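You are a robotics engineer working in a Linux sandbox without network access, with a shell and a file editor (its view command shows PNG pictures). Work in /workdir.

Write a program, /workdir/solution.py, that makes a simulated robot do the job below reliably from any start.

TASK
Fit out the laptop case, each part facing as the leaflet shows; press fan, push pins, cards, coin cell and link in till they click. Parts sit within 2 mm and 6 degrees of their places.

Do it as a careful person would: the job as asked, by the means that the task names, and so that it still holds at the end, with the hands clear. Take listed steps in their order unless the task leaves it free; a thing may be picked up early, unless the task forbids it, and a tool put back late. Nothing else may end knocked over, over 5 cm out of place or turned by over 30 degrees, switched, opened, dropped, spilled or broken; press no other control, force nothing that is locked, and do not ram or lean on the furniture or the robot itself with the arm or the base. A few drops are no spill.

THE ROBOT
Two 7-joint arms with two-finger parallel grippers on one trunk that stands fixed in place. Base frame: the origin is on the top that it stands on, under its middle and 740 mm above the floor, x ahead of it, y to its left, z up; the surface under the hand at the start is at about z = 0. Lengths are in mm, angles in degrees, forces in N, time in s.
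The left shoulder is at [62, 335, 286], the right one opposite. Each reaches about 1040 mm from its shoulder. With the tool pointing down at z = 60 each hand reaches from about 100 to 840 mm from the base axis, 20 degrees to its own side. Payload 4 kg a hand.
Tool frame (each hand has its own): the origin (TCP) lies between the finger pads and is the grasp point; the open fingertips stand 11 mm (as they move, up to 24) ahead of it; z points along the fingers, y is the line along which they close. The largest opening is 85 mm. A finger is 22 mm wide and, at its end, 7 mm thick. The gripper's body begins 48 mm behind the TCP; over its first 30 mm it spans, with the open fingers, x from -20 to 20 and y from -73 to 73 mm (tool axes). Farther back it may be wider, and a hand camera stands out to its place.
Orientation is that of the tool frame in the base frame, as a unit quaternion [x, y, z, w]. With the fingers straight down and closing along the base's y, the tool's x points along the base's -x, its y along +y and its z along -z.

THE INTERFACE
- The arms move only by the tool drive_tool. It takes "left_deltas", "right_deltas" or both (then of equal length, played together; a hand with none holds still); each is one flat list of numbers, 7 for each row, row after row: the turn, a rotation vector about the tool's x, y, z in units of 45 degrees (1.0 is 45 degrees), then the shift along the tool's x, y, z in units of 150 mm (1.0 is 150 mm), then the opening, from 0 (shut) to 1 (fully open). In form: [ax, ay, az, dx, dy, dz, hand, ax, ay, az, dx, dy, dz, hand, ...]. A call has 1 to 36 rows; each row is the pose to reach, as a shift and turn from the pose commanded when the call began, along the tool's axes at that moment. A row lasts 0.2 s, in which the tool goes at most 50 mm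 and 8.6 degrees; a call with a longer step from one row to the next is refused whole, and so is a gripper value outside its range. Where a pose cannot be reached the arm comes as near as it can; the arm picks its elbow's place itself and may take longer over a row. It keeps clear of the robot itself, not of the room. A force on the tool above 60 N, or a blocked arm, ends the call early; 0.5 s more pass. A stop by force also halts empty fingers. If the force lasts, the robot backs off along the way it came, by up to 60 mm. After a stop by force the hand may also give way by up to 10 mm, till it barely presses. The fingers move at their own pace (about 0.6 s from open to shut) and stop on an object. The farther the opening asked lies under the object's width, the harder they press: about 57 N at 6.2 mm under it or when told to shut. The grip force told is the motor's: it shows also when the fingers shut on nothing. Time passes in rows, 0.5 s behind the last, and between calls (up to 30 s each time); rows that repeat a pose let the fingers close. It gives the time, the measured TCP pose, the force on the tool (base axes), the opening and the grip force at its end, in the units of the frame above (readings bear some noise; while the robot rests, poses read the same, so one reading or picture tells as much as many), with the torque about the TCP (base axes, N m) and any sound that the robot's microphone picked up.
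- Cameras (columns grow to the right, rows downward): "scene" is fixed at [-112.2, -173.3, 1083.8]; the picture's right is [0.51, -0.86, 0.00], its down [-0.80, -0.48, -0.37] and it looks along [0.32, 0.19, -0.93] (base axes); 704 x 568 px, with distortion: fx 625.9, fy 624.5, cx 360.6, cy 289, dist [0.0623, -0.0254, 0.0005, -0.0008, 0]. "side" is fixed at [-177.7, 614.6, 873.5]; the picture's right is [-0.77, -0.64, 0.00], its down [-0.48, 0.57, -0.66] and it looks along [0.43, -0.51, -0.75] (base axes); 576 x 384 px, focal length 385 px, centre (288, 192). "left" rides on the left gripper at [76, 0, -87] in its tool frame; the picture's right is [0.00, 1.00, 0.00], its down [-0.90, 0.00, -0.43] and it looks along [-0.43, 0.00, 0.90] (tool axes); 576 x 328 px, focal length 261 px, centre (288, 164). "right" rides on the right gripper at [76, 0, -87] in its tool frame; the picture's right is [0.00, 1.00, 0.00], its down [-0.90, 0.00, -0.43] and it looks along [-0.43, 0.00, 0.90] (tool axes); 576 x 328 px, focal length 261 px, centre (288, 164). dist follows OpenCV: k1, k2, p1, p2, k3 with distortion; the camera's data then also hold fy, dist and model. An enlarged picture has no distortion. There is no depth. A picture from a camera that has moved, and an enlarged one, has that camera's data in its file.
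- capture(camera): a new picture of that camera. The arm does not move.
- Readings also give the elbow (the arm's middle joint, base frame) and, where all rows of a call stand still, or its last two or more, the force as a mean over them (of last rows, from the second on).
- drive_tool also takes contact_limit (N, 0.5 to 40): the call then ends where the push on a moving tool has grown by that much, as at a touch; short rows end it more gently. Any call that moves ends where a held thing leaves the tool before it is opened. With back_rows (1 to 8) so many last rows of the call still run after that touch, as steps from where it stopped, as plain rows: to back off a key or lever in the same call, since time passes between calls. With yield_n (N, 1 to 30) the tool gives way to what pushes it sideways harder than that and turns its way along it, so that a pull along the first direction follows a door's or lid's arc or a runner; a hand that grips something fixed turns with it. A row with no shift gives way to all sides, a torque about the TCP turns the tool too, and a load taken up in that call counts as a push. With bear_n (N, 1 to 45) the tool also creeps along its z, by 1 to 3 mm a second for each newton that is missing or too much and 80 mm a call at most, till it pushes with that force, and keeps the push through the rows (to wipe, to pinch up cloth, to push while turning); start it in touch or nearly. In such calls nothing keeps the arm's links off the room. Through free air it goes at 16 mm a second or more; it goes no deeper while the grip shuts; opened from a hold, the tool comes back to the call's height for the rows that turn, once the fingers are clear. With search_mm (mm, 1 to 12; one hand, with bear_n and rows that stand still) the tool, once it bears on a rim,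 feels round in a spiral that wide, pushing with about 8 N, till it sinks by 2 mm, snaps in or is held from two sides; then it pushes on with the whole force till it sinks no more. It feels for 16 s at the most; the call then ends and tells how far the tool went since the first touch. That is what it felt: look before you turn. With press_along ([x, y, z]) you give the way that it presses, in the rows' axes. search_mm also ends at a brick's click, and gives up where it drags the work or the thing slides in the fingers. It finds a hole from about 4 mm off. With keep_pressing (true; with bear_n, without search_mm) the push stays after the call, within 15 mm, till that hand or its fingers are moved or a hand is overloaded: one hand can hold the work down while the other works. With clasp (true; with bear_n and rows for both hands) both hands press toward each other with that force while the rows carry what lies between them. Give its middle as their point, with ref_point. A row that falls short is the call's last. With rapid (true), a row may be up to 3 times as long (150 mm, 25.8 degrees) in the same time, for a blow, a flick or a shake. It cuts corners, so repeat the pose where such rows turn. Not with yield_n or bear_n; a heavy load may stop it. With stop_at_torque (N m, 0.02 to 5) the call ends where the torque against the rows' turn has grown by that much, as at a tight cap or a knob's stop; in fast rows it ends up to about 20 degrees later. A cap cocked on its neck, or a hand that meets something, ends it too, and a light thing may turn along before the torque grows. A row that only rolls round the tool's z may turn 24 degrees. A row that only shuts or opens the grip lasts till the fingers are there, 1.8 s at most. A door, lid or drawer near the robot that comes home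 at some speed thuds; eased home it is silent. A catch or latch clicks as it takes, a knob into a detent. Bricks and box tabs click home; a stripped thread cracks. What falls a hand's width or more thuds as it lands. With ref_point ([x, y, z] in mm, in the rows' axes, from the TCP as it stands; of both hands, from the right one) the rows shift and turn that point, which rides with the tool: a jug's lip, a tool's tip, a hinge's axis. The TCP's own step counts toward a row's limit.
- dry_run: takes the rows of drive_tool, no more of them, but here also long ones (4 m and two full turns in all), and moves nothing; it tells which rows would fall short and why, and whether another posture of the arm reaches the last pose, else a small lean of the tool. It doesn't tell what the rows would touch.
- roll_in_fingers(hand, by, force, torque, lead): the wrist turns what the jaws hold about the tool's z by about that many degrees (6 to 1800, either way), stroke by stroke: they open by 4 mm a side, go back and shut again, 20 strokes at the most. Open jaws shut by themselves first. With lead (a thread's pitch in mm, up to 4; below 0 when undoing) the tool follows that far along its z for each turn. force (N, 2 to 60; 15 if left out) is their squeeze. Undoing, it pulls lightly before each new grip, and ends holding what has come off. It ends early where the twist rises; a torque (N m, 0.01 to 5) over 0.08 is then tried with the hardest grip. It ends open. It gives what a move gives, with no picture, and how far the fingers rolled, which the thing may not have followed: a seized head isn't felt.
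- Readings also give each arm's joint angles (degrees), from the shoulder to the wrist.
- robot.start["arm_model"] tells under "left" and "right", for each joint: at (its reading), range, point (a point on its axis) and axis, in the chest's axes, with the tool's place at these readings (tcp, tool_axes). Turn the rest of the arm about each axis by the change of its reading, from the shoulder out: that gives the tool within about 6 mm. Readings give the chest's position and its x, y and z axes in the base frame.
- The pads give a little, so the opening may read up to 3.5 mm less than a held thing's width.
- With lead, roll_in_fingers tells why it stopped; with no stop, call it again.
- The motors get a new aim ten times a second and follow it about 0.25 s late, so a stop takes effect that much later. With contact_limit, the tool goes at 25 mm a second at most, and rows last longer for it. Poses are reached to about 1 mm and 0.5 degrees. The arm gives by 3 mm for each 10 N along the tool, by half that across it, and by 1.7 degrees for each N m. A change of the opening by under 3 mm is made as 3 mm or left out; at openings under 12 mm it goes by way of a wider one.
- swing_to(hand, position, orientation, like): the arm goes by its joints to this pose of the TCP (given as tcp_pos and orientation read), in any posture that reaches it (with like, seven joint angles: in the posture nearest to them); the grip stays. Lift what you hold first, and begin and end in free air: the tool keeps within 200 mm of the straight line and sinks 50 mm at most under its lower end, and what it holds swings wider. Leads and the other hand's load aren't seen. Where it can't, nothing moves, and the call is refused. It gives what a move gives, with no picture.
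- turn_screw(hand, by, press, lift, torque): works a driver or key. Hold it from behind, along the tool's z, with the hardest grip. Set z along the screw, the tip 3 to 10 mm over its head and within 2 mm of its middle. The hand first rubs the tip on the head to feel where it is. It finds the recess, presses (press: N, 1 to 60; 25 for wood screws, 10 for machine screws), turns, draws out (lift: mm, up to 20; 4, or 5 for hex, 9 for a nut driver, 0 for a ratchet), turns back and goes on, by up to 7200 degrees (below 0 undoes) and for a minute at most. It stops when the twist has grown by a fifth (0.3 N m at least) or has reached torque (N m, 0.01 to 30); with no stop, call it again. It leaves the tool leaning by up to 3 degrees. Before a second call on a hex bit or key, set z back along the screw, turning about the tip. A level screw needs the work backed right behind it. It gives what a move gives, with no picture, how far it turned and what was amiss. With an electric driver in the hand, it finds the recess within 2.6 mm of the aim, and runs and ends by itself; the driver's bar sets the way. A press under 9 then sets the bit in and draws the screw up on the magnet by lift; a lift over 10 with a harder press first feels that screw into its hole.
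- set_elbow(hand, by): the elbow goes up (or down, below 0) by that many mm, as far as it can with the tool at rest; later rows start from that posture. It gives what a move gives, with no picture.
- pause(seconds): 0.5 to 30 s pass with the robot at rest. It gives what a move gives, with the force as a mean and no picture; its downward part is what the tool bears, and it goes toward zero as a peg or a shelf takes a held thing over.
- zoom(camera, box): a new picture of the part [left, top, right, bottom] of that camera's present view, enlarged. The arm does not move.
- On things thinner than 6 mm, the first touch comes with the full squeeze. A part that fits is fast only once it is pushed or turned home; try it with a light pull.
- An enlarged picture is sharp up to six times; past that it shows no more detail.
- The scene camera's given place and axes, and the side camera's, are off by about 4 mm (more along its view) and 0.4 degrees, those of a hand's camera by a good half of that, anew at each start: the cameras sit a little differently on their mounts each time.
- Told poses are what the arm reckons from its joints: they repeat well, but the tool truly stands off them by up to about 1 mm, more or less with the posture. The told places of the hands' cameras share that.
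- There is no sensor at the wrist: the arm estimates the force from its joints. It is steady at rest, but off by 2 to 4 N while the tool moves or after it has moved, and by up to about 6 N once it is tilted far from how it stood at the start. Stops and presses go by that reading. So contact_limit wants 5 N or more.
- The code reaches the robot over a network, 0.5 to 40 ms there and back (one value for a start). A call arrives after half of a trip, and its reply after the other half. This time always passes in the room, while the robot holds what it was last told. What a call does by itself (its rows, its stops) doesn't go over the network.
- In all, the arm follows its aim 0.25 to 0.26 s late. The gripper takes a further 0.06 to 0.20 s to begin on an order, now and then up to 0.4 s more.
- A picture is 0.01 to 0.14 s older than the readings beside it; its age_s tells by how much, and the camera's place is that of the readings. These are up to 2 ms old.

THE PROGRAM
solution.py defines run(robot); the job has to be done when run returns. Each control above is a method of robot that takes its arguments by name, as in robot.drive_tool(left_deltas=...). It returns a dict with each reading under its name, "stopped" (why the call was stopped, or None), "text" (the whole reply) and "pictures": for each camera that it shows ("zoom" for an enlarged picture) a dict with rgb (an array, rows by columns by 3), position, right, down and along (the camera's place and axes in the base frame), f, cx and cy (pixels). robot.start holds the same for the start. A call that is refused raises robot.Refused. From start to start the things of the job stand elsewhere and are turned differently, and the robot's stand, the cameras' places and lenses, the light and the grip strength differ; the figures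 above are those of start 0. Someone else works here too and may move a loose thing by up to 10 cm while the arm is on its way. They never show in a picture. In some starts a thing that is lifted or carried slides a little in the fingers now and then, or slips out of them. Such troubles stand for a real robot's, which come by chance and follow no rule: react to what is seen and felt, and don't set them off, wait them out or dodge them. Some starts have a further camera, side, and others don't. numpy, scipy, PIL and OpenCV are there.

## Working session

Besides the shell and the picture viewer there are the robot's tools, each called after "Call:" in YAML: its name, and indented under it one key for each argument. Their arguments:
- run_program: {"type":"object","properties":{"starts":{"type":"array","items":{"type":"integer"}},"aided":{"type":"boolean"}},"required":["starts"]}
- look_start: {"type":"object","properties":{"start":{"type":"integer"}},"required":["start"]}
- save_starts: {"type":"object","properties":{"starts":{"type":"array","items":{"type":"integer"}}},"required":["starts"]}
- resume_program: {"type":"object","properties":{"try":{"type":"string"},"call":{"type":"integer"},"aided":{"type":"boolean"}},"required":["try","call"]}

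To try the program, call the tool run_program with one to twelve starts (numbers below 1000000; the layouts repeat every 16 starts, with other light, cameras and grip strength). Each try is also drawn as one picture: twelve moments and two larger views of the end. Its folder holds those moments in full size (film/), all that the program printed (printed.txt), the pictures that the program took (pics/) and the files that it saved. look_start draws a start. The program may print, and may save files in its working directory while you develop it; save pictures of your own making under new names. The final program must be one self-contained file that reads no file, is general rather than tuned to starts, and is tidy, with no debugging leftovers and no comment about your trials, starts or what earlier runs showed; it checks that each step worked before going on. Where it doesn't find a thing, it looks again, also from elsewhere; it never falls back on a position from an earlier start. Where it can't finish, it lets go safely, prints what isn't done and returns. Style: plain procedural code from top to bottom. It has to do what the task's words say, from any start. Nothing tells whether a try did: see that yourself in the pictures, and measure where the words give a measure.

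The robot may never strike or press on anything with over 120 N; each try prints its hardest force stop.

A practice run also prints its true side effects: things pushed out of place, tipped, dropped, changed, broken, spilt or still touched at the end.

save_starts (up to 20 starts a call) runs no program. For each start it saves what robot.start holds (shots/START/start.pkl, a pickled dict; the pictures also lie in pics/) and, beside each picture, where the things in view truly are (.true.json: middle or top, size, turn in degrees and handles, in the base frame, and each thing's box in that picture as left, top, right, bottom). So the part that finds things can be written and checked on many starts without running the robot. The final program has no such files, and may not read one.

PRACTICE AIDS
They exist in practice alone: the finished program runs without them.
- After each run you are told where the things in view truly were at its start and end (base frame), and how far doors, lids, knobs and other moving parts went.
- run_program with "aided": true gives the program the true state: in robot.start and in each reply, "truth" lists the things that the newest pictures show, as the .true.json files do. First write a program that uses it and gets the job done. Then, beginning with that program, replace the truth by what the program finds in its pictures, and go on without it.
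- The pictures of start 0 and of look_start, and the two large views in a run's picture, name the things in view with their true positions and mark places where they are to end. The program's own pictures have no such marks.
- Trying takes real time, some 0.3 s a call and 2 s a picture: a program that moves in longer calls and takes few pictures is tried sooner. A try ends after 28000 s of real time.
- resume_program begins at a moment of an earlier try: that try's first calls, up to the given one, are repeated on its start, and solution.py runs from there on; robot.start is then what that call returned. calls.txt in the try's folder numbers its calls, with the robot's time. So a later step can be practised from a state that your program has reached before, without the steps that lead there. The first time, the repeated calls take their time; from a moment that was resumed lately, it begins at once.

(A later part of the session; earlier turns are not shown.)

```bash
cd /workdir; cat src/d_see.py src/e_find.py
```

```text
# ---------------------------------------------------------------- pictures and fitting

def project(view, P):
    c = (P - view['T'][:3, 3]) @ view['T'][:3, :3]
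    return c[..., :2] / np.maximum(c[..., 2:], 1) * view['f'] + view['c']


def inside(view, uv, margin=3):
    return ((uv > margin) & (uv < np.array(view['rgb'].shape[1::-1]) - 1 - margin)).all(-1)


def sample(image, uv):
    uv = np.float32(uv)
    return cv2.remap(image, uv[..., 0], uv[..., 1], cv2.INTER_LINEAR, borderMode=cv2.BORDER_REPLICATE)


def in_case():
    """The case and what has been put in: (shape, pose in the case's frame)."""
    return [(SHAPES['case'], np.eye(4))] + [(SHAPES[STEPS[k][0]], T) for k, T in S['placed'].items()]


def scenery():
    """What is known to stand about and may hide things: (shape, pose)."""
    leaflet = [] if S['leaflet'] is None else [(SHAPES['leaflet'], S['leaflet'])]
    return leaflet + ([] if S['case'] is None else [(shape, S['case'] @ T) for shape, T in in_case()])


def make_view(hand, picture):
    camera = frame(Rotation.from_matrix(np.c_[picture['right'], picture['down'], picture['along']]).as_matrix(), picture['position'])
    at, rgb = camera @ inv(CAMERA), cv2.GaussianBlur(np.float32(picture['rgb']), (0, 0), 0.8)
    S['bias'][hand] = at[:3, 3] - S['now'][hand + '_tcp_pos']
    return dict(T=camera @ S['fix'][hand], f=picture['f'], c=np.array([picture['cx'], picture['cy']]) - 0.5, hand=hand, tool=at,
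                rgb=rgb, grain=max(0.75 * np.median(np.abs(rgb[::3, 2:] - rgb[::3, :-2])), 0.3),
                blockers=[(model(finger_solids(opening(hand))), at)] + scenery())


def zoom(hand, middle, half_width):
    half = np.clip(half_width, 48, 288) * np.array([1, 164 / 288])
    middle = np.clip(middle, half, (576, 328) - half)
    box_ = [float(v) for v in (*(middle - half), *(middle + half))]
    return make_view(hand, act('zoom', camera=hand, box=box_)['pictures']['zoom'])


def look(hand, points, margin=8.0):
    """The most enlarged picture that holds these points, with a margin in mm."""
    camera = dict(T=tool(hand) @ CAMERA @ S['fix'][hand], f=261.4, c=np.array([288, 164]))
    uv = np.clip(project(camera, points), 0, (576, 328))
    half = np.ptp(uv, axis=0) / 2 + margin * camera['f'] / norm(points.mean(0) - camera['T'][:3, 3])
    return zoom(hand, (uv.min(0) + uv.max(0)) / 2, max(half[0], half[1] * 288 / 164))


def edge_points(shape, eye, spacing):
    """Points on those edges of a shape that show toward the eye, and the edges' directions, in the shape's frame."""
    e = shape['edges']
    to_eye = eye - e[:, :3]
    one, other = (e[:, 6:9] * to_eye).sum(1) > 0, (e[:, 9:12] * to_eye).sum(1) > 0
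    shown = np.flatnonzero((one != other) | (one & other & (e[:, 12] > 0)))
    along = e[shown, 3:6] - e[shown, :3]
    length = norm(np.cross(along, unit(to_eye[shown])), axis=1) + 1e-9
    ends = np.cumsum(length)
    at = np.arange(spacing / 2, ends[-1], spacing)
    k = np.searchsorted(ends, at)
    return e[shown[k], 3:6] - along[k] * ((ends[k] - at) / length[k])[:, None], unit(along[k])


def seen_points(shape, T, view, most=900):
    eye = view['T'][:3, 3]
    spacing = 4 * max(norm(apply(T, shape['points'].mean(0)) - eye), 100) / view['f']
    points, along = edge_points(shape, apply(inv(T), eye), spacing)
    keep = np.flatnonzero(inside(view, project(view, apply(T, points)), 6))
    keep = keep[np.linspace(0, len(keep) - 1, min(len(keep), most)).astype(int)]
    for other, pose in [(shape, T)] + [b for b in view['blockers'] if b[0] is not shape]:
        keep = keep[~hidden(other, pose, apply(T, points[keep]), eye)] if len(keep) else keep
    return points[keep], along[keep]


def find_edges(view, P, along, reach):
    """Looks across each projected edge for the likeliest step in colour: normals, offsets in pixels and weights."""
    uv = project(view, P)
    tangent = unit(project(view, P + 0.1 * along) - uv)
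    normal = tangent[:, ::-1] * (1, -1)
    t = np.arange(-np.ceil(2.5 * reach) - 2, np.ceil(2.5 * reach) + 2.1, 0.5)
    across = uv[:, None] + t[:, None] * normal[:, None]
    profile = sum(sample(view['rgb'], across + side * tangent[:, None]) for side in (-2, 0, 2)) / 3
    step = norm(profile[:, 4:] - profile[:, :-4], axis=2) / 3.46
    mid, t = step[:, 1:-1], t[3:-3]
    strength = mid ** 2 / (mid ** 2 + (3 * view['grain'] + 0.5) ** 2) * (mid / (mid + 10)) ** 0.3
    strength *= (mid >= step[:, :-2]) & (mid > step[:, 2:])
    k, rows = (strength * np.exp(-0.5 * (t / reach) ** 2)).argmax(1), np.arange(len(P))
    a, b, c = step[rows, k], step[rows, k + 1], step[rows, k + 2]
    offset = t[k] + 0.25 * np.clip((c - a) / np.maximum(2 * b - a - c, 1e-6), -1, 1)
    return normal, offset, strength[rows, k] * inside(view, uv)


def pixel_rates(view, P, normal):
    """How far each point's picture moves along its normal for a shift of the point by 1 mm along x, y and z."""
    R = view['T'][:3, :3]
    c = (P - view['T'][:3, 3]) @ R
    return (np.c_[normal, -(normal * c[:, :2]).sum(1) / c[:, 2]] * view['f'] / c[:, 2:]) @ R.T


def fit(shape, T, views, spread, reach=1.5, prior=None):
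    """Refines a shape's pose until its edges lie on the pictures' edges.

    spread: how far it may stray from the prior (3 shifts, 3 turns); reach: the first search width in mm.
    Gives the pose and the share of its edges that each picture bears out."""
    prior = T if prior is None else prior
    stiffness = 1 / np.asarray(spread, float) ** 2
    for n, width in enumerate(np.r_[reach, reach, np.geomspace(reach, 0.15, 6), 0.15]):
        if n % 3 == 0:
            samples = [seen_points(shape, T, view) for view in views]
        H, g, shares = np.diag(stiffness), stiffness * gap(T, prior), []
        for view, (points, along) in zip(views, samples):
            if len(points) < 12:
                shares.append(0.0)
                continue
            P = apply(T, points)
            scale = view['f'] / norm(P.mean(0) - view['T'][:3, 3])
            pixels = max(width * scale, 1.0)
            normal, offset, weight = find_edges(view, P, along @ T[:3, :3].T, pixels)
            shares.append(float(np.mean(np.minimum(weight / 0.5, 1) * (np.abs(offset) < max(1.0, 0.3 * scale)))))
            rate = pixel_rates(view, P, normal) @ T[:3, :3]
            J = np.c_[rate, np.radians(np.cross(points, rate))]
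            weight = weight / (1 + (offset / pixels) ** 2) ** 2
            weight = weight * min(1.0, 20 / (weight.sum() + 1e-9)) / max(0.7, 0.2 * scale) ** 2
            H, g = H + J.T @ (J * weight[:, None]), g + J.T @ (weight * offset)
        T = T @ nudge(np.linalg.solve(H, g))
    return T, np.array(shares)




# ---------------------------------------------------------------- finding things

# The ranges of brightness, of red against green and of blue against green that each colour takes.
TINTS = dict(black=((0, -0.1, -0.1), (0.6, 0.1, 0.1)), dark=((0, -0.15, -0.1), (0.9, 0.15, 0.12)),
             white=((0.5, -0.08, -0.12), (2, 0.08, 0.06)), metal=((0.2, -0.08, -0.08), (2, 0.1, 0.08)),
             green=((0, -1, -1), (1.1, -0.06, -0.06)), blue=((0, -1, 0.04), (1.1, 0, 1)), red=((0, 0.1, -0.1), (1.1, 1, 0.1)),
             orange=((0, 0.1, -1), (1.1, 1, -0.06)), yellow=((0.3, -0.2, -1), (1.3, 0.3, -0.05)))
ALIKE_AFTER = dict(speaker=180, touchpad=180, link=180, coin=90)
TRAY, PAD = 6.0, 13.0


def rays(view, uv):
    return np.concatenate([(uv - view['c']) / view['f'], np.ones_like(uv[..., :1])], -1) @ view['T'][:3, :3].T


def ground(view, uv, z):
    """Where the pixels' rays meet the level z."""
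    eye, along = view['T'][:3, 3], rays(view, np.asarray(uv, float))
    return eye + along * (z - eye[2]) / np.minimum(along[..., 2:], -0.05)


def tint(view, rgb):
    r, g, b = np.moveaxis(rgb / S['white'][view['hand']], -1, 0)
    bright = (r + g + b) / 3
    return np.stack([bright, (r - g) / (bright + 0.2), (b - g) / (bright + 0.2)], -1)


def is_mat(view, uv):
    bright, red, blue = np.moveaxis(tint(view, sample(view['rgb'], uv)), -1, 0)
    return (red < -0.09) & (blue > red) & (blue < 0.03) & (bright < 0.65) & inside(view, uv)


def colour_match(shape, T, view):
    """How well the picture's colours agree with those of a shape at this pose, from 0 to 1."""
    outline, eye = project(view, apply(T, shape['points'])), view['T'][:3, 3]
    uv = np.mgrid[0:1:24j, 0:1:24j].reshape(2, -1).T * np.ptp(outline, axis=0) + outline.min(0)
    beyond = eye + rays(view, uv) * 1.3 * norm(T[:3, 3] - eye)
    enter, leave = crossings(shape, apply(inv(T), beyond), apply(inv(T), eye))
    names = np.array([s['colour'] for s in shape['solids']])[np.where(enter < leave, leave, 0).argmax(1)]
    hit, seen = (enter < leave).any(1) & inside(view, uv), tint(view, sample(view['rgb'], uv[None])[0])
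    total, weights = 0.0, 1e-9
    for name in set(names[hit]) & set(TINTS):
        these = seen[hit & (names == name)]
        miss = (these - np.clip(these, *TINTS[name])) / (0.12, 0.04, 0.04)
        total, weights = total + np.exp(-(miss ** 2).sum(1)).sum(), weights + len(these)
    return total / weights


def plan_view(view, z, pitch, area):
    """The picture's edge directions on the level z as seen from above, and the x and y of its first cell."""
    corners = ground(view, [(0, 0), (576, 0), (0, 328), (576, 328)], z)[:, :2]
    low, high = np.maximum(corners.min(0), area[0]), np.minimum(corners.max(0), area[1])
    if (high - low).min() < 8 * pitch:
        return None, low
    x, y = np.meshgrid(np.arange(low[0], high[0], pitch), np.arange(low[1], high[1], pitch))
    uv = project(view, np.stack([x, y, np.full_like(x, z)], -1))
    blur = max(0.4 * pitch * view['f'] / (view['T'][2, 3] - z), 0.3)
    top = sample(cv2.GaussianBlur(view['rgb'], (0, 0), blur), uv)
    gx, gy = (cv2.Sobel(top, cv2.CV_32F, *axis) / 8 for axis in ((1, 0), (0, 1)))
    field = np.stack([(gx * gx - gy * gy).mean(2), (2 * gx * gy).mean(2)], -1)
    field *= inside(view, uv)[..., None] / (norm(field, axis=2, keepdims=True) + (view['grain'] + 1.5) ** 2)
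    return cv2.GaussianBlur(np.float32(field), (0, 0), 0.7), low


def stances(name):
    """The ways in which a thing rests on the level z = 0, each with the angle after which it looks the same."""
    if name == 'pin':
        return [(shift(-2, 0, 5.5), 360), (shift(0, 0, 8) @ ry(90), 1)]
    return [(raised(np.eye(4), 3 * (name == 'sink')), ALIKE_AFTER.get(name, 360))]


def matches(name, view, area, z, pitch, count, yaws=None):
    """The best places for a shape's outline in a picture: (score, pose), were its top at the level z."""
    shape, found = SHAPES[name], []
    field, low = plan_view(view, z, pitch, area)
    if field is None:
        return []
    for stance, period in stances(name):
        eye = apply(inv(stance), (0.0, 0.0, 3000.0))
        points, along = edge_points(shape, eye, pitch * 0.7)
        shown = ~hidden(shape, np.eye(4), points, eye)
        points, along = apply(stance, points[shown]), along[shown] @ stance[:3, :3].T
        radius = norm(points[:, :2], axis=1).max() / pitch
        half = int(radius) + 2
        padded = cv2.copyMakeBorder(field, half, half, half, half, cv2.BORDER_CONSTANT)
        best, best_yaw = np.zeros(field.shape[:2]), np.zeros(field.shape[:2])
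        for yaw in np.arange(0, period, min(150 / radius, 20)) if yaws is None else yaws:
            cell = np.round(apply(rz(yaw), points)[:, :2] / pitch).astype(int) + half
            angle = 2 * (np.arctan2(along[:, 1], along[:, 0]) + np.radians(yaw + 90))
            pattern = np.zeros((2 * half + 1, 2 * half + 1, 2), np.float32)
            np.add.at(pattern, (cell[:, 1], cell[:, 0]), np.c_[np.cos(angle), np.sin(angle)] / len(cell))
            score = cv2.matchTemplate(padded, pattern, cv2.TM_CCORR)
            best, best_yaw = np.maximum(best, score), np.where(score > best, yaw, best_yaw)
        rows, columns = np.nonzero((best == cv2.dilate(best, np.ones((9, 9)))) & (best > 0.15))
        for k in np.argsort(-best[rows, columns])[:count]:
            r, c = rows[k], columns[k]
            place = shift(*(low + np.array([c, r]) * pitch), z - np.median(points[:, 2]))
            found.append((best[r, c], place @ rz(best_yaw[r, c]) @ stance))
    return sorted(found, key=lambda match: -match[0])


def lowest(name, T):
    return apply(T, SHAPES[name]['points'])[:, 2].min()


def slid(T, view, z):
    """A pose moved along the camera's ray until its origin has risen by z."""
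    along = T[:3, 3] - view['T'][:3, 3]
    return shift(*(along * z / along[2])) @ T


def looseness(name, mm, tilt):
    """The spread for a fit: a pin may not roll, since nothing shows it."""
    return (*mm, 0.01, tilt, 10) if name == 'pin' else (*mm, tilt, tilt, 6)


def likeness(name, T, views, shares):
    return float(np.mean([share * colour_match(SHAPES[name], T, view) for view, share in zip(views, shares)]))


def sightings(name, views, area, wanted=lambda T: True, tries=8):
    """Where a part may lie in these pictures, best first: (score, pose, picture)."""
    size = np.ptp(SHAPES[name]['points'], axis=0).max()
    rough = []
    for view in views:
        pitch = max(min(size / 32, 3), 0.9 * view['T'][2, 3] / view['f'], 0.6)
        rough += [(score, T, view) for score, T in matches(name, view, area, 14, pitch, 12) if wanted(T) and not any(
            hidden(shape, pose, raised(T, 3)[None, :3, 3], view['T'][:3, 3])[0]
            for shape, pose in ((SHAPES['leaflet'], S['leaflet']), (SHAPES['stand'], np.eye(4)), view['blockers'][0]))]
    rough = [(score * (0.15 + colour_match(SHAPES[name], T, view)), T, view) for score, T, view in rough]
    found = []
    for _, T, view in sorted(rough, key=lambda match: -match[0])[:tries]:
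        fits = [fit(SHAPES[name], slid(T, view, z - lowest(name, T)), [view], looseness(name, (4, 4, 4), 8 if name == 'sink' else 1.5), 2)
                for z in (0, PAD)]
        T, shares = max(fits, key=lambda result: result[1][0])
        found.append((likeness(name, T, [view], shares), T, view))
    found.sort(key=lambda match: -match[0])
    return [one for k, one in enumerate(found) if all(norm(one[1][:2, 3] - other[1][:2, 3]) > 14 for other in found[:k])]


def find_case(views):
    rough = [(*match, view) for view in views for match in matches('case', view, S['bench'], 12, 2.5, 2, np.arange(-104, -75, 2))]
    fits = [fit(SHAPES['case'], slid(T, view, -T[2, 3]), [view], (6, 6, 0.05, 0.01, 0.01, 2), 3) for _, T, view in rough]
    return max(((shares[0], T) for T, shares in fits), key=lambda result: result[0], default=(0, None))


def find_leaflet(views):
    """Seeks the pose behind the case at which the leaflet's outline has paper inside it and none outside."""
    def outline(grow):
        along = np.linspace(0.05, 0.95, 12)
        return apply(rx(59.3), [(424 * t - 212, -grow, 0) for t in along] + [(u * (212 + grow), 298 * t, 0) for t in along for u in (-1, 1)])

    def contrast(poses, view):
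        pale = []
        for grow in (-5, 5):
            uv = project(view, outline(grow) @ poses[:, :3, :3].transpose(0, 2, 1) + poses[:, None, :3, 3])
            pale.append(np.where(inside(view, uv), np.minimum(sample(view['rgb'], uv).min(-1) / S['white'][view['hand']].min(), 0.6), np.nan))
        return np.nansum(pale[0] - pale[1], axis=1)

    poses = np.array([S['case'] @ shift(x, y, 0) @ rz(yaw)
                      for x in range(-150, 151, 6) for y in range(125, 290, 5) for yaw in range(-18, 19, 3)])
    score = sum(contrast(poses, view) for view in views)
    return score.max(), poses[score.argmax()]
```

```bash
cd /workdir; cat src/f_plan.py src/g_look.py
```

```text
# ---------------------------------------------------------------- choosing a grip

# The leaflet's steps: the part, its seat in the case and whether it is pressed.
STEPS = [('speaker', (-134, -65, 11), False), ('speaker', (134, -65, 11), False),
         ('hinge', (-122, 88.5, 11), False), ('hinge', (122, 88.5, 11), False),
         ('port', (125, 29, 12.7), False), ('touchpad', (0, -65, 11), False), ('fan', (-124.05, 19, 11), True),
         ('sink', (-58, 61, 17), False), ('pin', (-58, 84, 19), True), ('pin', (-58, 38, 19), True),
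         ('memory', (18, 75, 15.3), True), ('memory', (18, 29, 15.3), True), ('coin', (-62, -5, 15.5), True),
         ('storage', (8, -11, 15.3), True), ('link', (96, 9, 16.5), True), ('radio', (118, 40.2, 16.4), True),
         ('battery', (0, -65, 14.3), False)]

# Where a part is held: the closing line's angle from its y, the width, the place of the fingertips,
# the depth of the hold, and how far the hold may slide along the part.
HOLDS = dict(speaker=[(90, 21.9, (0, 0, 2), 4, 0)], hinge=[(90, 39.7, (0, 5, 1), 4, 0)], port=[(90, 44, (0, 0, -0.8), 2.5, 0)],
             touchpad=[(0, 40, (0, 0, -0.8), 2, 0)], fan=[(0, 52, (0, 0, 2), 4, 3), (90, 52, (0, 0, 2), 4, 3)],
             sink=[(0, 10, (-28, 0, 1.5), 3, 0)], memory=[(0, 30, (0, 0, -0.6), 2, 0)],
             coin=[(0, 19.8, (0, 0, 0.4), 2, 0), (90, 19.8, (0, 0, 0.4), 2, 0)], storage=[(0, 22, (0, 0, -0.8), 2, 0)],
             link=[(0, 13.9, (0, 0, 0.2), 2.5, 0)], radio=[(90, 19, (0, -2.85, 2.3), 1.5, 0)], battery=[(0, 53.6, (0, 0, 1), 4, 0)])
TILTS = (0, 8, -8, 15, -15, 22, -22, 30, -30, 36, -36)
LET_GO = 3.0


def corner_at(corner, yaw, tilt, width):
    """The tool's pose that puts the fingertips' lower corner at this point."""
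    return shift(*corner) @ pointing(yaw, tilt) @ shift(np.copysign(11, tilt), 0, -tip_z(width))


def grips(name, T, staging=False):
    """The ways to hold a part that lies at T: (cost, the tool's pose in the part's frame, width)."""
    if name == 'pin':
        return pin_grips(T, staging)
    found = []
    for axis, width, place, depth, play in HOLDS[name]:
        for tilt in TILTS:
            a = np.radians(abs(tilt) + 0.01)
            back = (min(22 * np.cos(a), depth / np.tan(a)) - depth * np.tan(a)) / 2
            for flip in (0, 180):
                for slide in {0, play, -play}:
                    G = shift(*place) @ rz(axis + flip) @ corner_at((slide - np.copysign(back, tilt), 0, 0), 0, tilt, width)
                    found.append((abs(tilt) / 8 + abs(slide) / 10, G, width))
    return found


def pin_grips(T, staging):
    """A lying pin is taken nearly square to the fingers with its shaft standing out past their side, so that the
    hand can turn over and set it in. A standing one is taken from above, or aslant if it has to be laid down."""
    if abs(T[2, 0]) < 0.6 and not staging:
        return [(0, corner_at((20.3, 0, -5.2), 0, -8, 11), 11)]
    if abs(T[2, 0]) < 0.6:
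        return [(abs(tilt) / 8 + abs(slide) / 10, shift(4, 0, -5) @ rz(flip) @ corner_at((slide - np.copysign(11 - abs(tilt) / 4, tilt), 0, 0), 0, tilt, 11), 11)
                for tilt in TILTS for flip in (0, 180) for slide in (0, 7, -7)]
    if T[2, 0] > 0:
        return [(0, ry(90) @ rz(yaw) @ corner_at((-11, 0, 2), 0, 0, 11), 11) for yaw in range(0, 360, 30)]
    return [(0, inv(T) @ shift(*T[:3, 3]) @ rz(yaw) @ corner_at((-tilt / 15, 0, -7.5), 0, tilt, 11), 11)
            for yaw in range(0, 360, 30) for tilt in (45, -45)]


def seat_poses(name, place, G):
    """The poses in the case's frame at which a part held so is home. A pin leans a little to keep the hand up."""
    if name != 'pin':
        return [shift(*place)]
    slant = max(15 + np.degrees(np.arcsin(G[0, 2])), 0)
    return [shift(*place) @ rz(yaw) @ shift(0, 0, -2) @ ry(slant - 90) @ shift(2, 0, 0) for yaw in range(0, 360, 15)]


def finger_points(width, spread):
    """Points on the fingers' ends, in the tool's frame, while they open by so much from this width."""
    ends = [(x, 0) for x in np.linspace(-11.4, 11.4, 13)] + [(x, -z) for x in (-11.4, 11.4) for z in (2.5, 5, 9)]
    return np.array([(x, side * (w / 2 + y), tip_z(w) + z) for x, z in ends for side in (-1, 1)
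                     for w, y in ((width, 0.3), (width, 2), (width, 4.2), (width, 6.6), (width + spread, 7))])


def headroom(T, width, spread, things, most=9.0):
    """How far the tool has to stay above this pose for the fingers to keep off these things."""
    points = apply(T, finger_points(width, spread))
    near = [(shape, pose) for shape, pose in things if distances(shape, pose, points.mean(0)[None])[0] < width / 2 + 30]
    for rise in np.arange(0, most, 0.3):
        if all(distances(shape, pose, points + (0, 0, rise)).min() > 0.1 for shape, pose in near):
            return rise
    return np.inf


def load_of(name, G):
    points = SHAPES[name]['points']
    return apply(inv(G), points[ConvexHull(points).vertices])


def workable(hand, T, width, load=None):
    """Whether the hand can work at this pose and come to it from above."""
    return reachable(hand, T, width, load) and reachable(hand, raised(T, 45), width, load)


def pick_pose(name, T, G, width):
    """Where the tool goes for this grip, and what it costs to keep the fingers off all else. None if it cannot."""
    low = lowest(name, T)
    floor = TRAY if low > 10 else low
    others = [(SHAPES[thing['name']], thing['T']) for thing in S['things'] if norm(thing['T'][:2, 3] - T[:2, 3]) > 9]
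    others += [(shape, S['case'] @ pose) for shape, pose in in_case()]
    pose = T @ G
    sunk = max(floor + 0.2 - apply(pose, [(x, y * width / 2, tip_z(width)) for x in (-11, 11) for y in (-1, 1)])[:, 2].min(), 0)
    rise = sunk + headroom(raised(pose, sunk), width, 8, others, 3)
    return (raised(pose, rise), rise) if rise < 3 else (None, np.inf)


def stretch(hand, T):
    """A small cost for working near either end of the arm's reach."""
    return ((norm(apply(T, (0, 0, -310)) - shoulder(hand)) - 480) / 250) ** 4


def ways_out(name, T, staging=False):
    """The ways to lift a part from T, best first: (cost, hand, grip, width)."""
    found = []
    for cost, G, width in grips(name, T, staging):
        hands = [hand for hand in SIDE if workable(hand, T @ G, width + 8)]
        pose, rise = pick_pose(name, T, G, width) if hands else (None, 0)
        found += [(cost + rise + stretch(hand, pose), hand, inv(T) @ pose, width) for hand in hands if pose is not None]
    return sorted(found, key=lambda way: way[0])


def way_in(name, place, hand, G, width):
    """The best pose at the seat for a part held so: (cost, pose in the case's frame)."""
    found = [(np.inf, None)]
    for seat in seat_poses(name, place, G):
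        T = S['case'] @ seat @ G
        if workable(hand, T, width, load_of(name, G)):
            found.append((headroom(seat @ G, width, LET_GO, in_case(), 6) + stretch(hand, T), seat))
    return min(found, key=lambda way: way[0])


def direct_plan(name, T, place):
    """The best way for one hand to take a part from T to its seat, or None."""
    best = None
    for cost, hand, G, width in ways_out(name, T):
        if best and cost >= best['cost']:
            break
        extra, seat = way_in(name, place, hand, G, width)
        if cost + extra < (best['cost'] if best else np.inf):
            best = dict(cost=cost + extra, hand=hand, grip=G, width=width, seat=seat)
    return best


def free_spots(radius):
    """Places on the bare mat with this much room around them, the nearest to the case first."""
    x, y = np.meshgrid(np.arange(*S['bench'][:, 0], 4), np.arange(*S['bench'][:, 1], 4))
    P = np.stack([x, y, 0 * x], -1)
    bare = np.any([is_mat(view, project(view, P)) for view in S['views']], axis=0)
    bare = cv2.medianBlur(np.uint8(bare), 5)
    for thing in S['things']:
        bare[norm(P[..., :2] - thing['T'][:2, 3], axis=-1) < norm(SHAPES[thing['name']]['points'], axis=1).max()] = 0
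    room = cv2.distanceTransform(np.pad(bare, 1), cv2.DIST_L2, 5)[1:-1, 1:-1] * 4
    spots = P[::6, ::6][room[::6, ::6] > radius]
    return spots[np.argsort(norm(spots - S['case'][:3, 3], axis=1))]


def staging_plan(name, T, place, held=None):
    """A way to lay a part on the mat where it can be taken anew for its seat, or None. held is a grip already taken."""
    stance = stances(name)[0][0]
    stance = stance @ ry(4.5) @ shift(0, 0, -1.2) if name == 'sink' else stance
    onward = [(cost, hand, G, width) for cost, G, width in grips(name, stance) if cost < 3 for hand in SIDE
              if way_in(name, place, hand, G, width)[0] < np.inf]
    lifts = [held] if held else ways_out(name, T, True)[:8]
    for spot in free_spots(norm(SHAPES[name]['points'], axis=1).max() + 32):
        found = []
        for yaw in range(0, 360, 45):
            rest = shift(*spot) @ rz(yaw) @ stance
            later = next((cost + stretch(hand, rest @ G) for cost, hand, G, width in onward
                          if workable(hand, rest @ G, width + 8) and stretch(hand, rest @ G) < 0.4), None)
            for cost, hand, G, width in lifts if later is not None else []:
                lying = rest @ rx(np.degrees(np.arctan2(-G[1, 2], -G[2, 2]))) if name == 'pin' else rest
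                if workable(hand, raised(lying @ G, 8 * (name == 'pin')), width, load_of(name, G)):
                    found.append(dict(cost=10 + cost + later + stretch(hand, lying @ G), hand=hand, grip=G, width=width, rest=lying))
                    break
        if found:
            return min(found, key=lambda plan: plan['cost'])
    return None


def tidied(name, T):
    """Of the poses that look the same, the one nearest to the case's turn; a pin's is the one with its y level."""
    if name == 'pin':
        y = unit(np.cross((0, 0, 1), T[:3, 0])) if abs(T[2, 0]) < 0.99 else T[:3, 1]
        return frame(np.c_[T[:3, 0], y, np.cross(T[:3, 0], y)], T[:3, 3])
    period = ALIKE_AFTER.get(name, 360)
    return T @ rz(-period * round(heading((inv(S['case']) @ T)[:, 0]) / period))


# ---------------------------------------------------------------- looking about

def vantage(point, height, jitter=0.0):
    """A hand and a pose from which its camera sees a point from above, clear of the fingers."""
    hands = sorted(SIDE, key=lambda hand: norm(point[:2] - shoulder(hand)[:2]))
    offsets = np.vstack([(0, 0)] + [circle(0, 0, height * r, 8) for r in (0.14, 0.28, 0.44)]) + S['random'].normal(0, jitter, 2)
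    for offset in offsets:
        eye = np.array([*(point[:2] + offset), height])
        z = unit(point - eye)
        for hand in hands:
            for yaw in (0, 180, 90, -90):
                x = unit(np.cross(z, apply(rz(yaw), (1, 0, 0))))
                T = frame(np.c_[x, np.cross(z, x), z], eye) @ rx(-13) @ inv(CAMERA)
                q = posture(hand, T)
                if q is not None and clearance(hand, q, 85, None, True) > 10:
                    return hand, T
    raise Failed('there is nowhere to look from')


def overview(hand, T):
    travel(hand, T)
    if opening(hand) < 80:
        set_fingers(hand, 85)
    return zoom(hand, (288, 100), 165)


def calibrate(hand):
    """Finds how the camera truly sits on the hand, from how it sees its own fingers."""
    S['fix'][hand], errors, tips = np.eye(4), [], shift(0, 0, 12)
    for width in (30, 50, 40, 20, 45, 35):
        set_fingers(hand, width)
        pads = model(finger_solids(opening(hand))[:4])
        pads['edges'] = pads['edges'][pads['edges'][:, [2, 5]].max(1) > tip_z(opening(hand)) - 30]
        view = dict(look(hand, apply(tool(hand), pads['points']), 4), blockers=[])
        fits = [fit(pads, view['tool'] @ shift(*start), [view], (3, 3, 4, 0.3, 0.3, 0.4), 2.5, view['tool'])
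                for start in ((0, 0, 0), (2, 0, -3), (-2, 0, 3))]
        T, shares = max(fits, key=lambda result: result[1][0])
        errors += [gap(view['tool'] @ tips, T @ tips)] * int(shares[0] > 0.75)
        if len(errors) == 3:
            break
    if not errors:
        raise Failed(f'the {hand} camera does not show its fingers')
    S['fix'][hand] = inv(CAMERA) @ tips @ inv(nudge(np.median(errors, axis=0))) @ inv(tips) @ CAMERA
    set_fingers(hand, 85)


def survey(jitter=0.0):
    """Takes pictures of the whole bench from above."""
    low, high = S['bench']
    places = [vantage(np.array([*(low + (high - low) * (u, v)), 0]), 500, jitter) for v in (0.81, 0.5, 0.19) for u in (0.2, 0.5, 0.8)]
    S['views'] = [overview(hand, T) for hand, T in sorted(places, key=lambda place: place[0])]


def set_up():
    """Parks both arms, checks the cameras and finds the case, the bench around it and the leaflet."""
    for hand in SIDE:
        move(hand, raised(tool(hand), max(400 - tool(hand)[2, 3], 0)))
    for hand in sorted(SIDE, key=lambda hand: -SIDE[hand] * tool(hand)[1, 3]):
        swing(hand, parking(hand), posture(hand, parking(hand)))
    set_bench(S['bench'])
    pixels = {}
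    for y in (150, -150):
        hand, T = vantage(np.array([290.0, y, 0]), 600)
        travel(hand, T)
        calibrate(hand)
        S['views'].append(zoom(hand, (288, 164), 288))
        pixels = S['views'][-1]['rgb'][:200].reshape(-1, 3)
        S['white'][hand] = np.median(pixels[pixels.min(1) > np.percentile(pixels.min(1), 88)], axis=0)
    share, S['case'] = find_case(S['views'])
    if share < 0.6:
        survey()
        share, S['case'] = find_case(S['views'])
    if share < 0.6:
        raise Failed('the case was not found')
    set_bench(S['case'][:2, 3] + np.array([(-390, -650), (410, 650)]))
    S['leaflet'] = find_leaflet(S['views'])[1]
    survey()
    S['leaflet'] = find_leaflet(S['views'])[1]
    for name in sorted({step[0] for step in STEPS}, key=lambda name: -np.ptp(SHAPES[name]['points'], axis=0).max()):
        seek(name, S['views'], S['bench'], False)


def missing(name):
    return sum(step[0] == name and k not in S['placed'] for k, step in enumerate(STEPS))


def unclaimed(name, T, case_too):
    """Whether a pose is clear of the parts that are known already, and of the case unless that is searched too."""
    if not case_too and (np.abs(apply(inv(S['case']), T[:3, 3])[:2]) < (174, 120)).all():
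        return False
    if any(STEPS[k][0] == name and norm((S['case'] @ U)[:2, 3] - T[:2, 3]) < 8 for k, U in S['placed'].items()):
        return False
    return all(distances(SHAPES[thing['name']], thing['T'], np.array([[*T[:2, 3], thing['T'][2, 3] + 1]]))[0] > 3 for thing in S['things'])


def seek(name, views, area, case_too):
    """Notes the likeliest places of the parts of this name that are still unknown."""
    wanted = missing(name) - sum(thing['name'] == name for thing in S['things']) + 3 * (name == 'pin')
    for score, T, view in sightings(name, views, area, lambda T: unclaimed(name, T, case_too), 14)[:max(wanted, 0)]:
        if score > 0.4:
            S['things'].append(dict(name=name, T=tidied(name, T), score=score, view=view, seen_from=None))


def forget(thing):
    S['things'] = [other for other in S['things'] if other is not thing]


def seek_around(name, point):
    """Looks for a part within a hand's length of a point."""
    view = overview(*vantage(np.array([*point[:2], 0]), 360, 15))
    seek(name, [view], (point[:2] - 220, point[:2] + 220), True)


def two_views(hand, pose, points, width):
    """Two close pictures of these points from well apart, with the tool turned as in this pose."""
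    ahead = rz(heading(pose[:, 0]))
    offsets = [(-65, 0, 75), (-30, 55, 75), (-30, -55, 75), (-45, 0, 95), (30, 0, 100), (0, 40, 90), (0, -40, 90), (0, 0, 120)]
    last = raised(pose, 45)
    firsts = [shift(*apply(ahead, offset)) @ pose for offset in offsets]
    first = next((T for T in firsts if reachable(hand, T, width)), None)
    if first is None:
        raise Failed('there is no second view')
    travel(hand, first)
    set_fingers(hand, min(width + 30, 85))
    views = [look(hand, points, 22)]
    if move(hand, last):
        raise Failed('stopped while looking')
    return views + [look(hand, points, 22)]


def locate(name, T, seen_in, views):
    """Fits a part that lies about at T to two close pictures: (likeness, pose)."""
    shape = SHAPES[name]
    outline = apply(T, shape['points'])[:, :2]
    area = outline.min(0) - 20, outline.max(0) + 20
    pitch = np.clip(np.ptp(shape['points'], axis=0).max() / 45, 0.45, 2.5)
    guesses = [(T, seen_in)] + [(U, views[1]) for _, U in matches(name, views[1], area, 12, pitch, 2)[:3 if name == 'pin' else 1]]
    best = (0.0, T)
    slanted = [(0, 6), (0, -6), (0, 13), (0, -13), (9, 0), (-9, 0), (17, 0), (-17, 0)]
    for slants in ([(0, 0)], slanted):
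        for guess, view in guesses:
            for roll, pitch in slants:
                for z in (None, 0, TRAY, PAD, 19):
                    start = guess @ rx(roll) @ ry(pitch)
                    start = start if z is None else slid(start, view, z - lowest(name, start))
                    U, shares = fit(shape, start, views, looseness(name, (4, 4, 4), 6), 1.8)
                    best = max(best, (likeness(name, U, views, shares), U), key=lambda result: result[0])
                    if best[0] > 0.8 and name != 'pin':
                        return best
        if best[0] > 0.65 or best[0] < 0.25 or name == 'pin':
            break
    return best


def examine(thing, hand, pose, width):
    """Looks closely at a part, from above the pose at which it is to be taken."""
    name = thing['name']
    views = two_views(hand, pose, apply(thing['T'], SHAPES[name]['points']), width)
    score, T = locate(name, thing['T'], thing['view'], views)
    if score < 0.5:
        forget(thing)
        seek_around(name, thing['T'][:3, 3])
        return
    T = tidied(name, fit(SHAPES[name], T, views, looseness(name, (3, 3, 3), 6), 0.6)[0])
    if name == 'pin' and abs(T[2, 0]) < 0.2:
        T = shift(*T[:3, 3]) @ rz(heading(T[:, 0]))
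    elif name != 'pin' and lean(T) < 2.5 - 1.5 * (name == 'sink'):
        T = shift(*T[:3, 3]) @ rz(heading(T[:, 0]))
    thing.update(T=T, score=1 + score, view=views[1], seen_from=(hand, pose))
```

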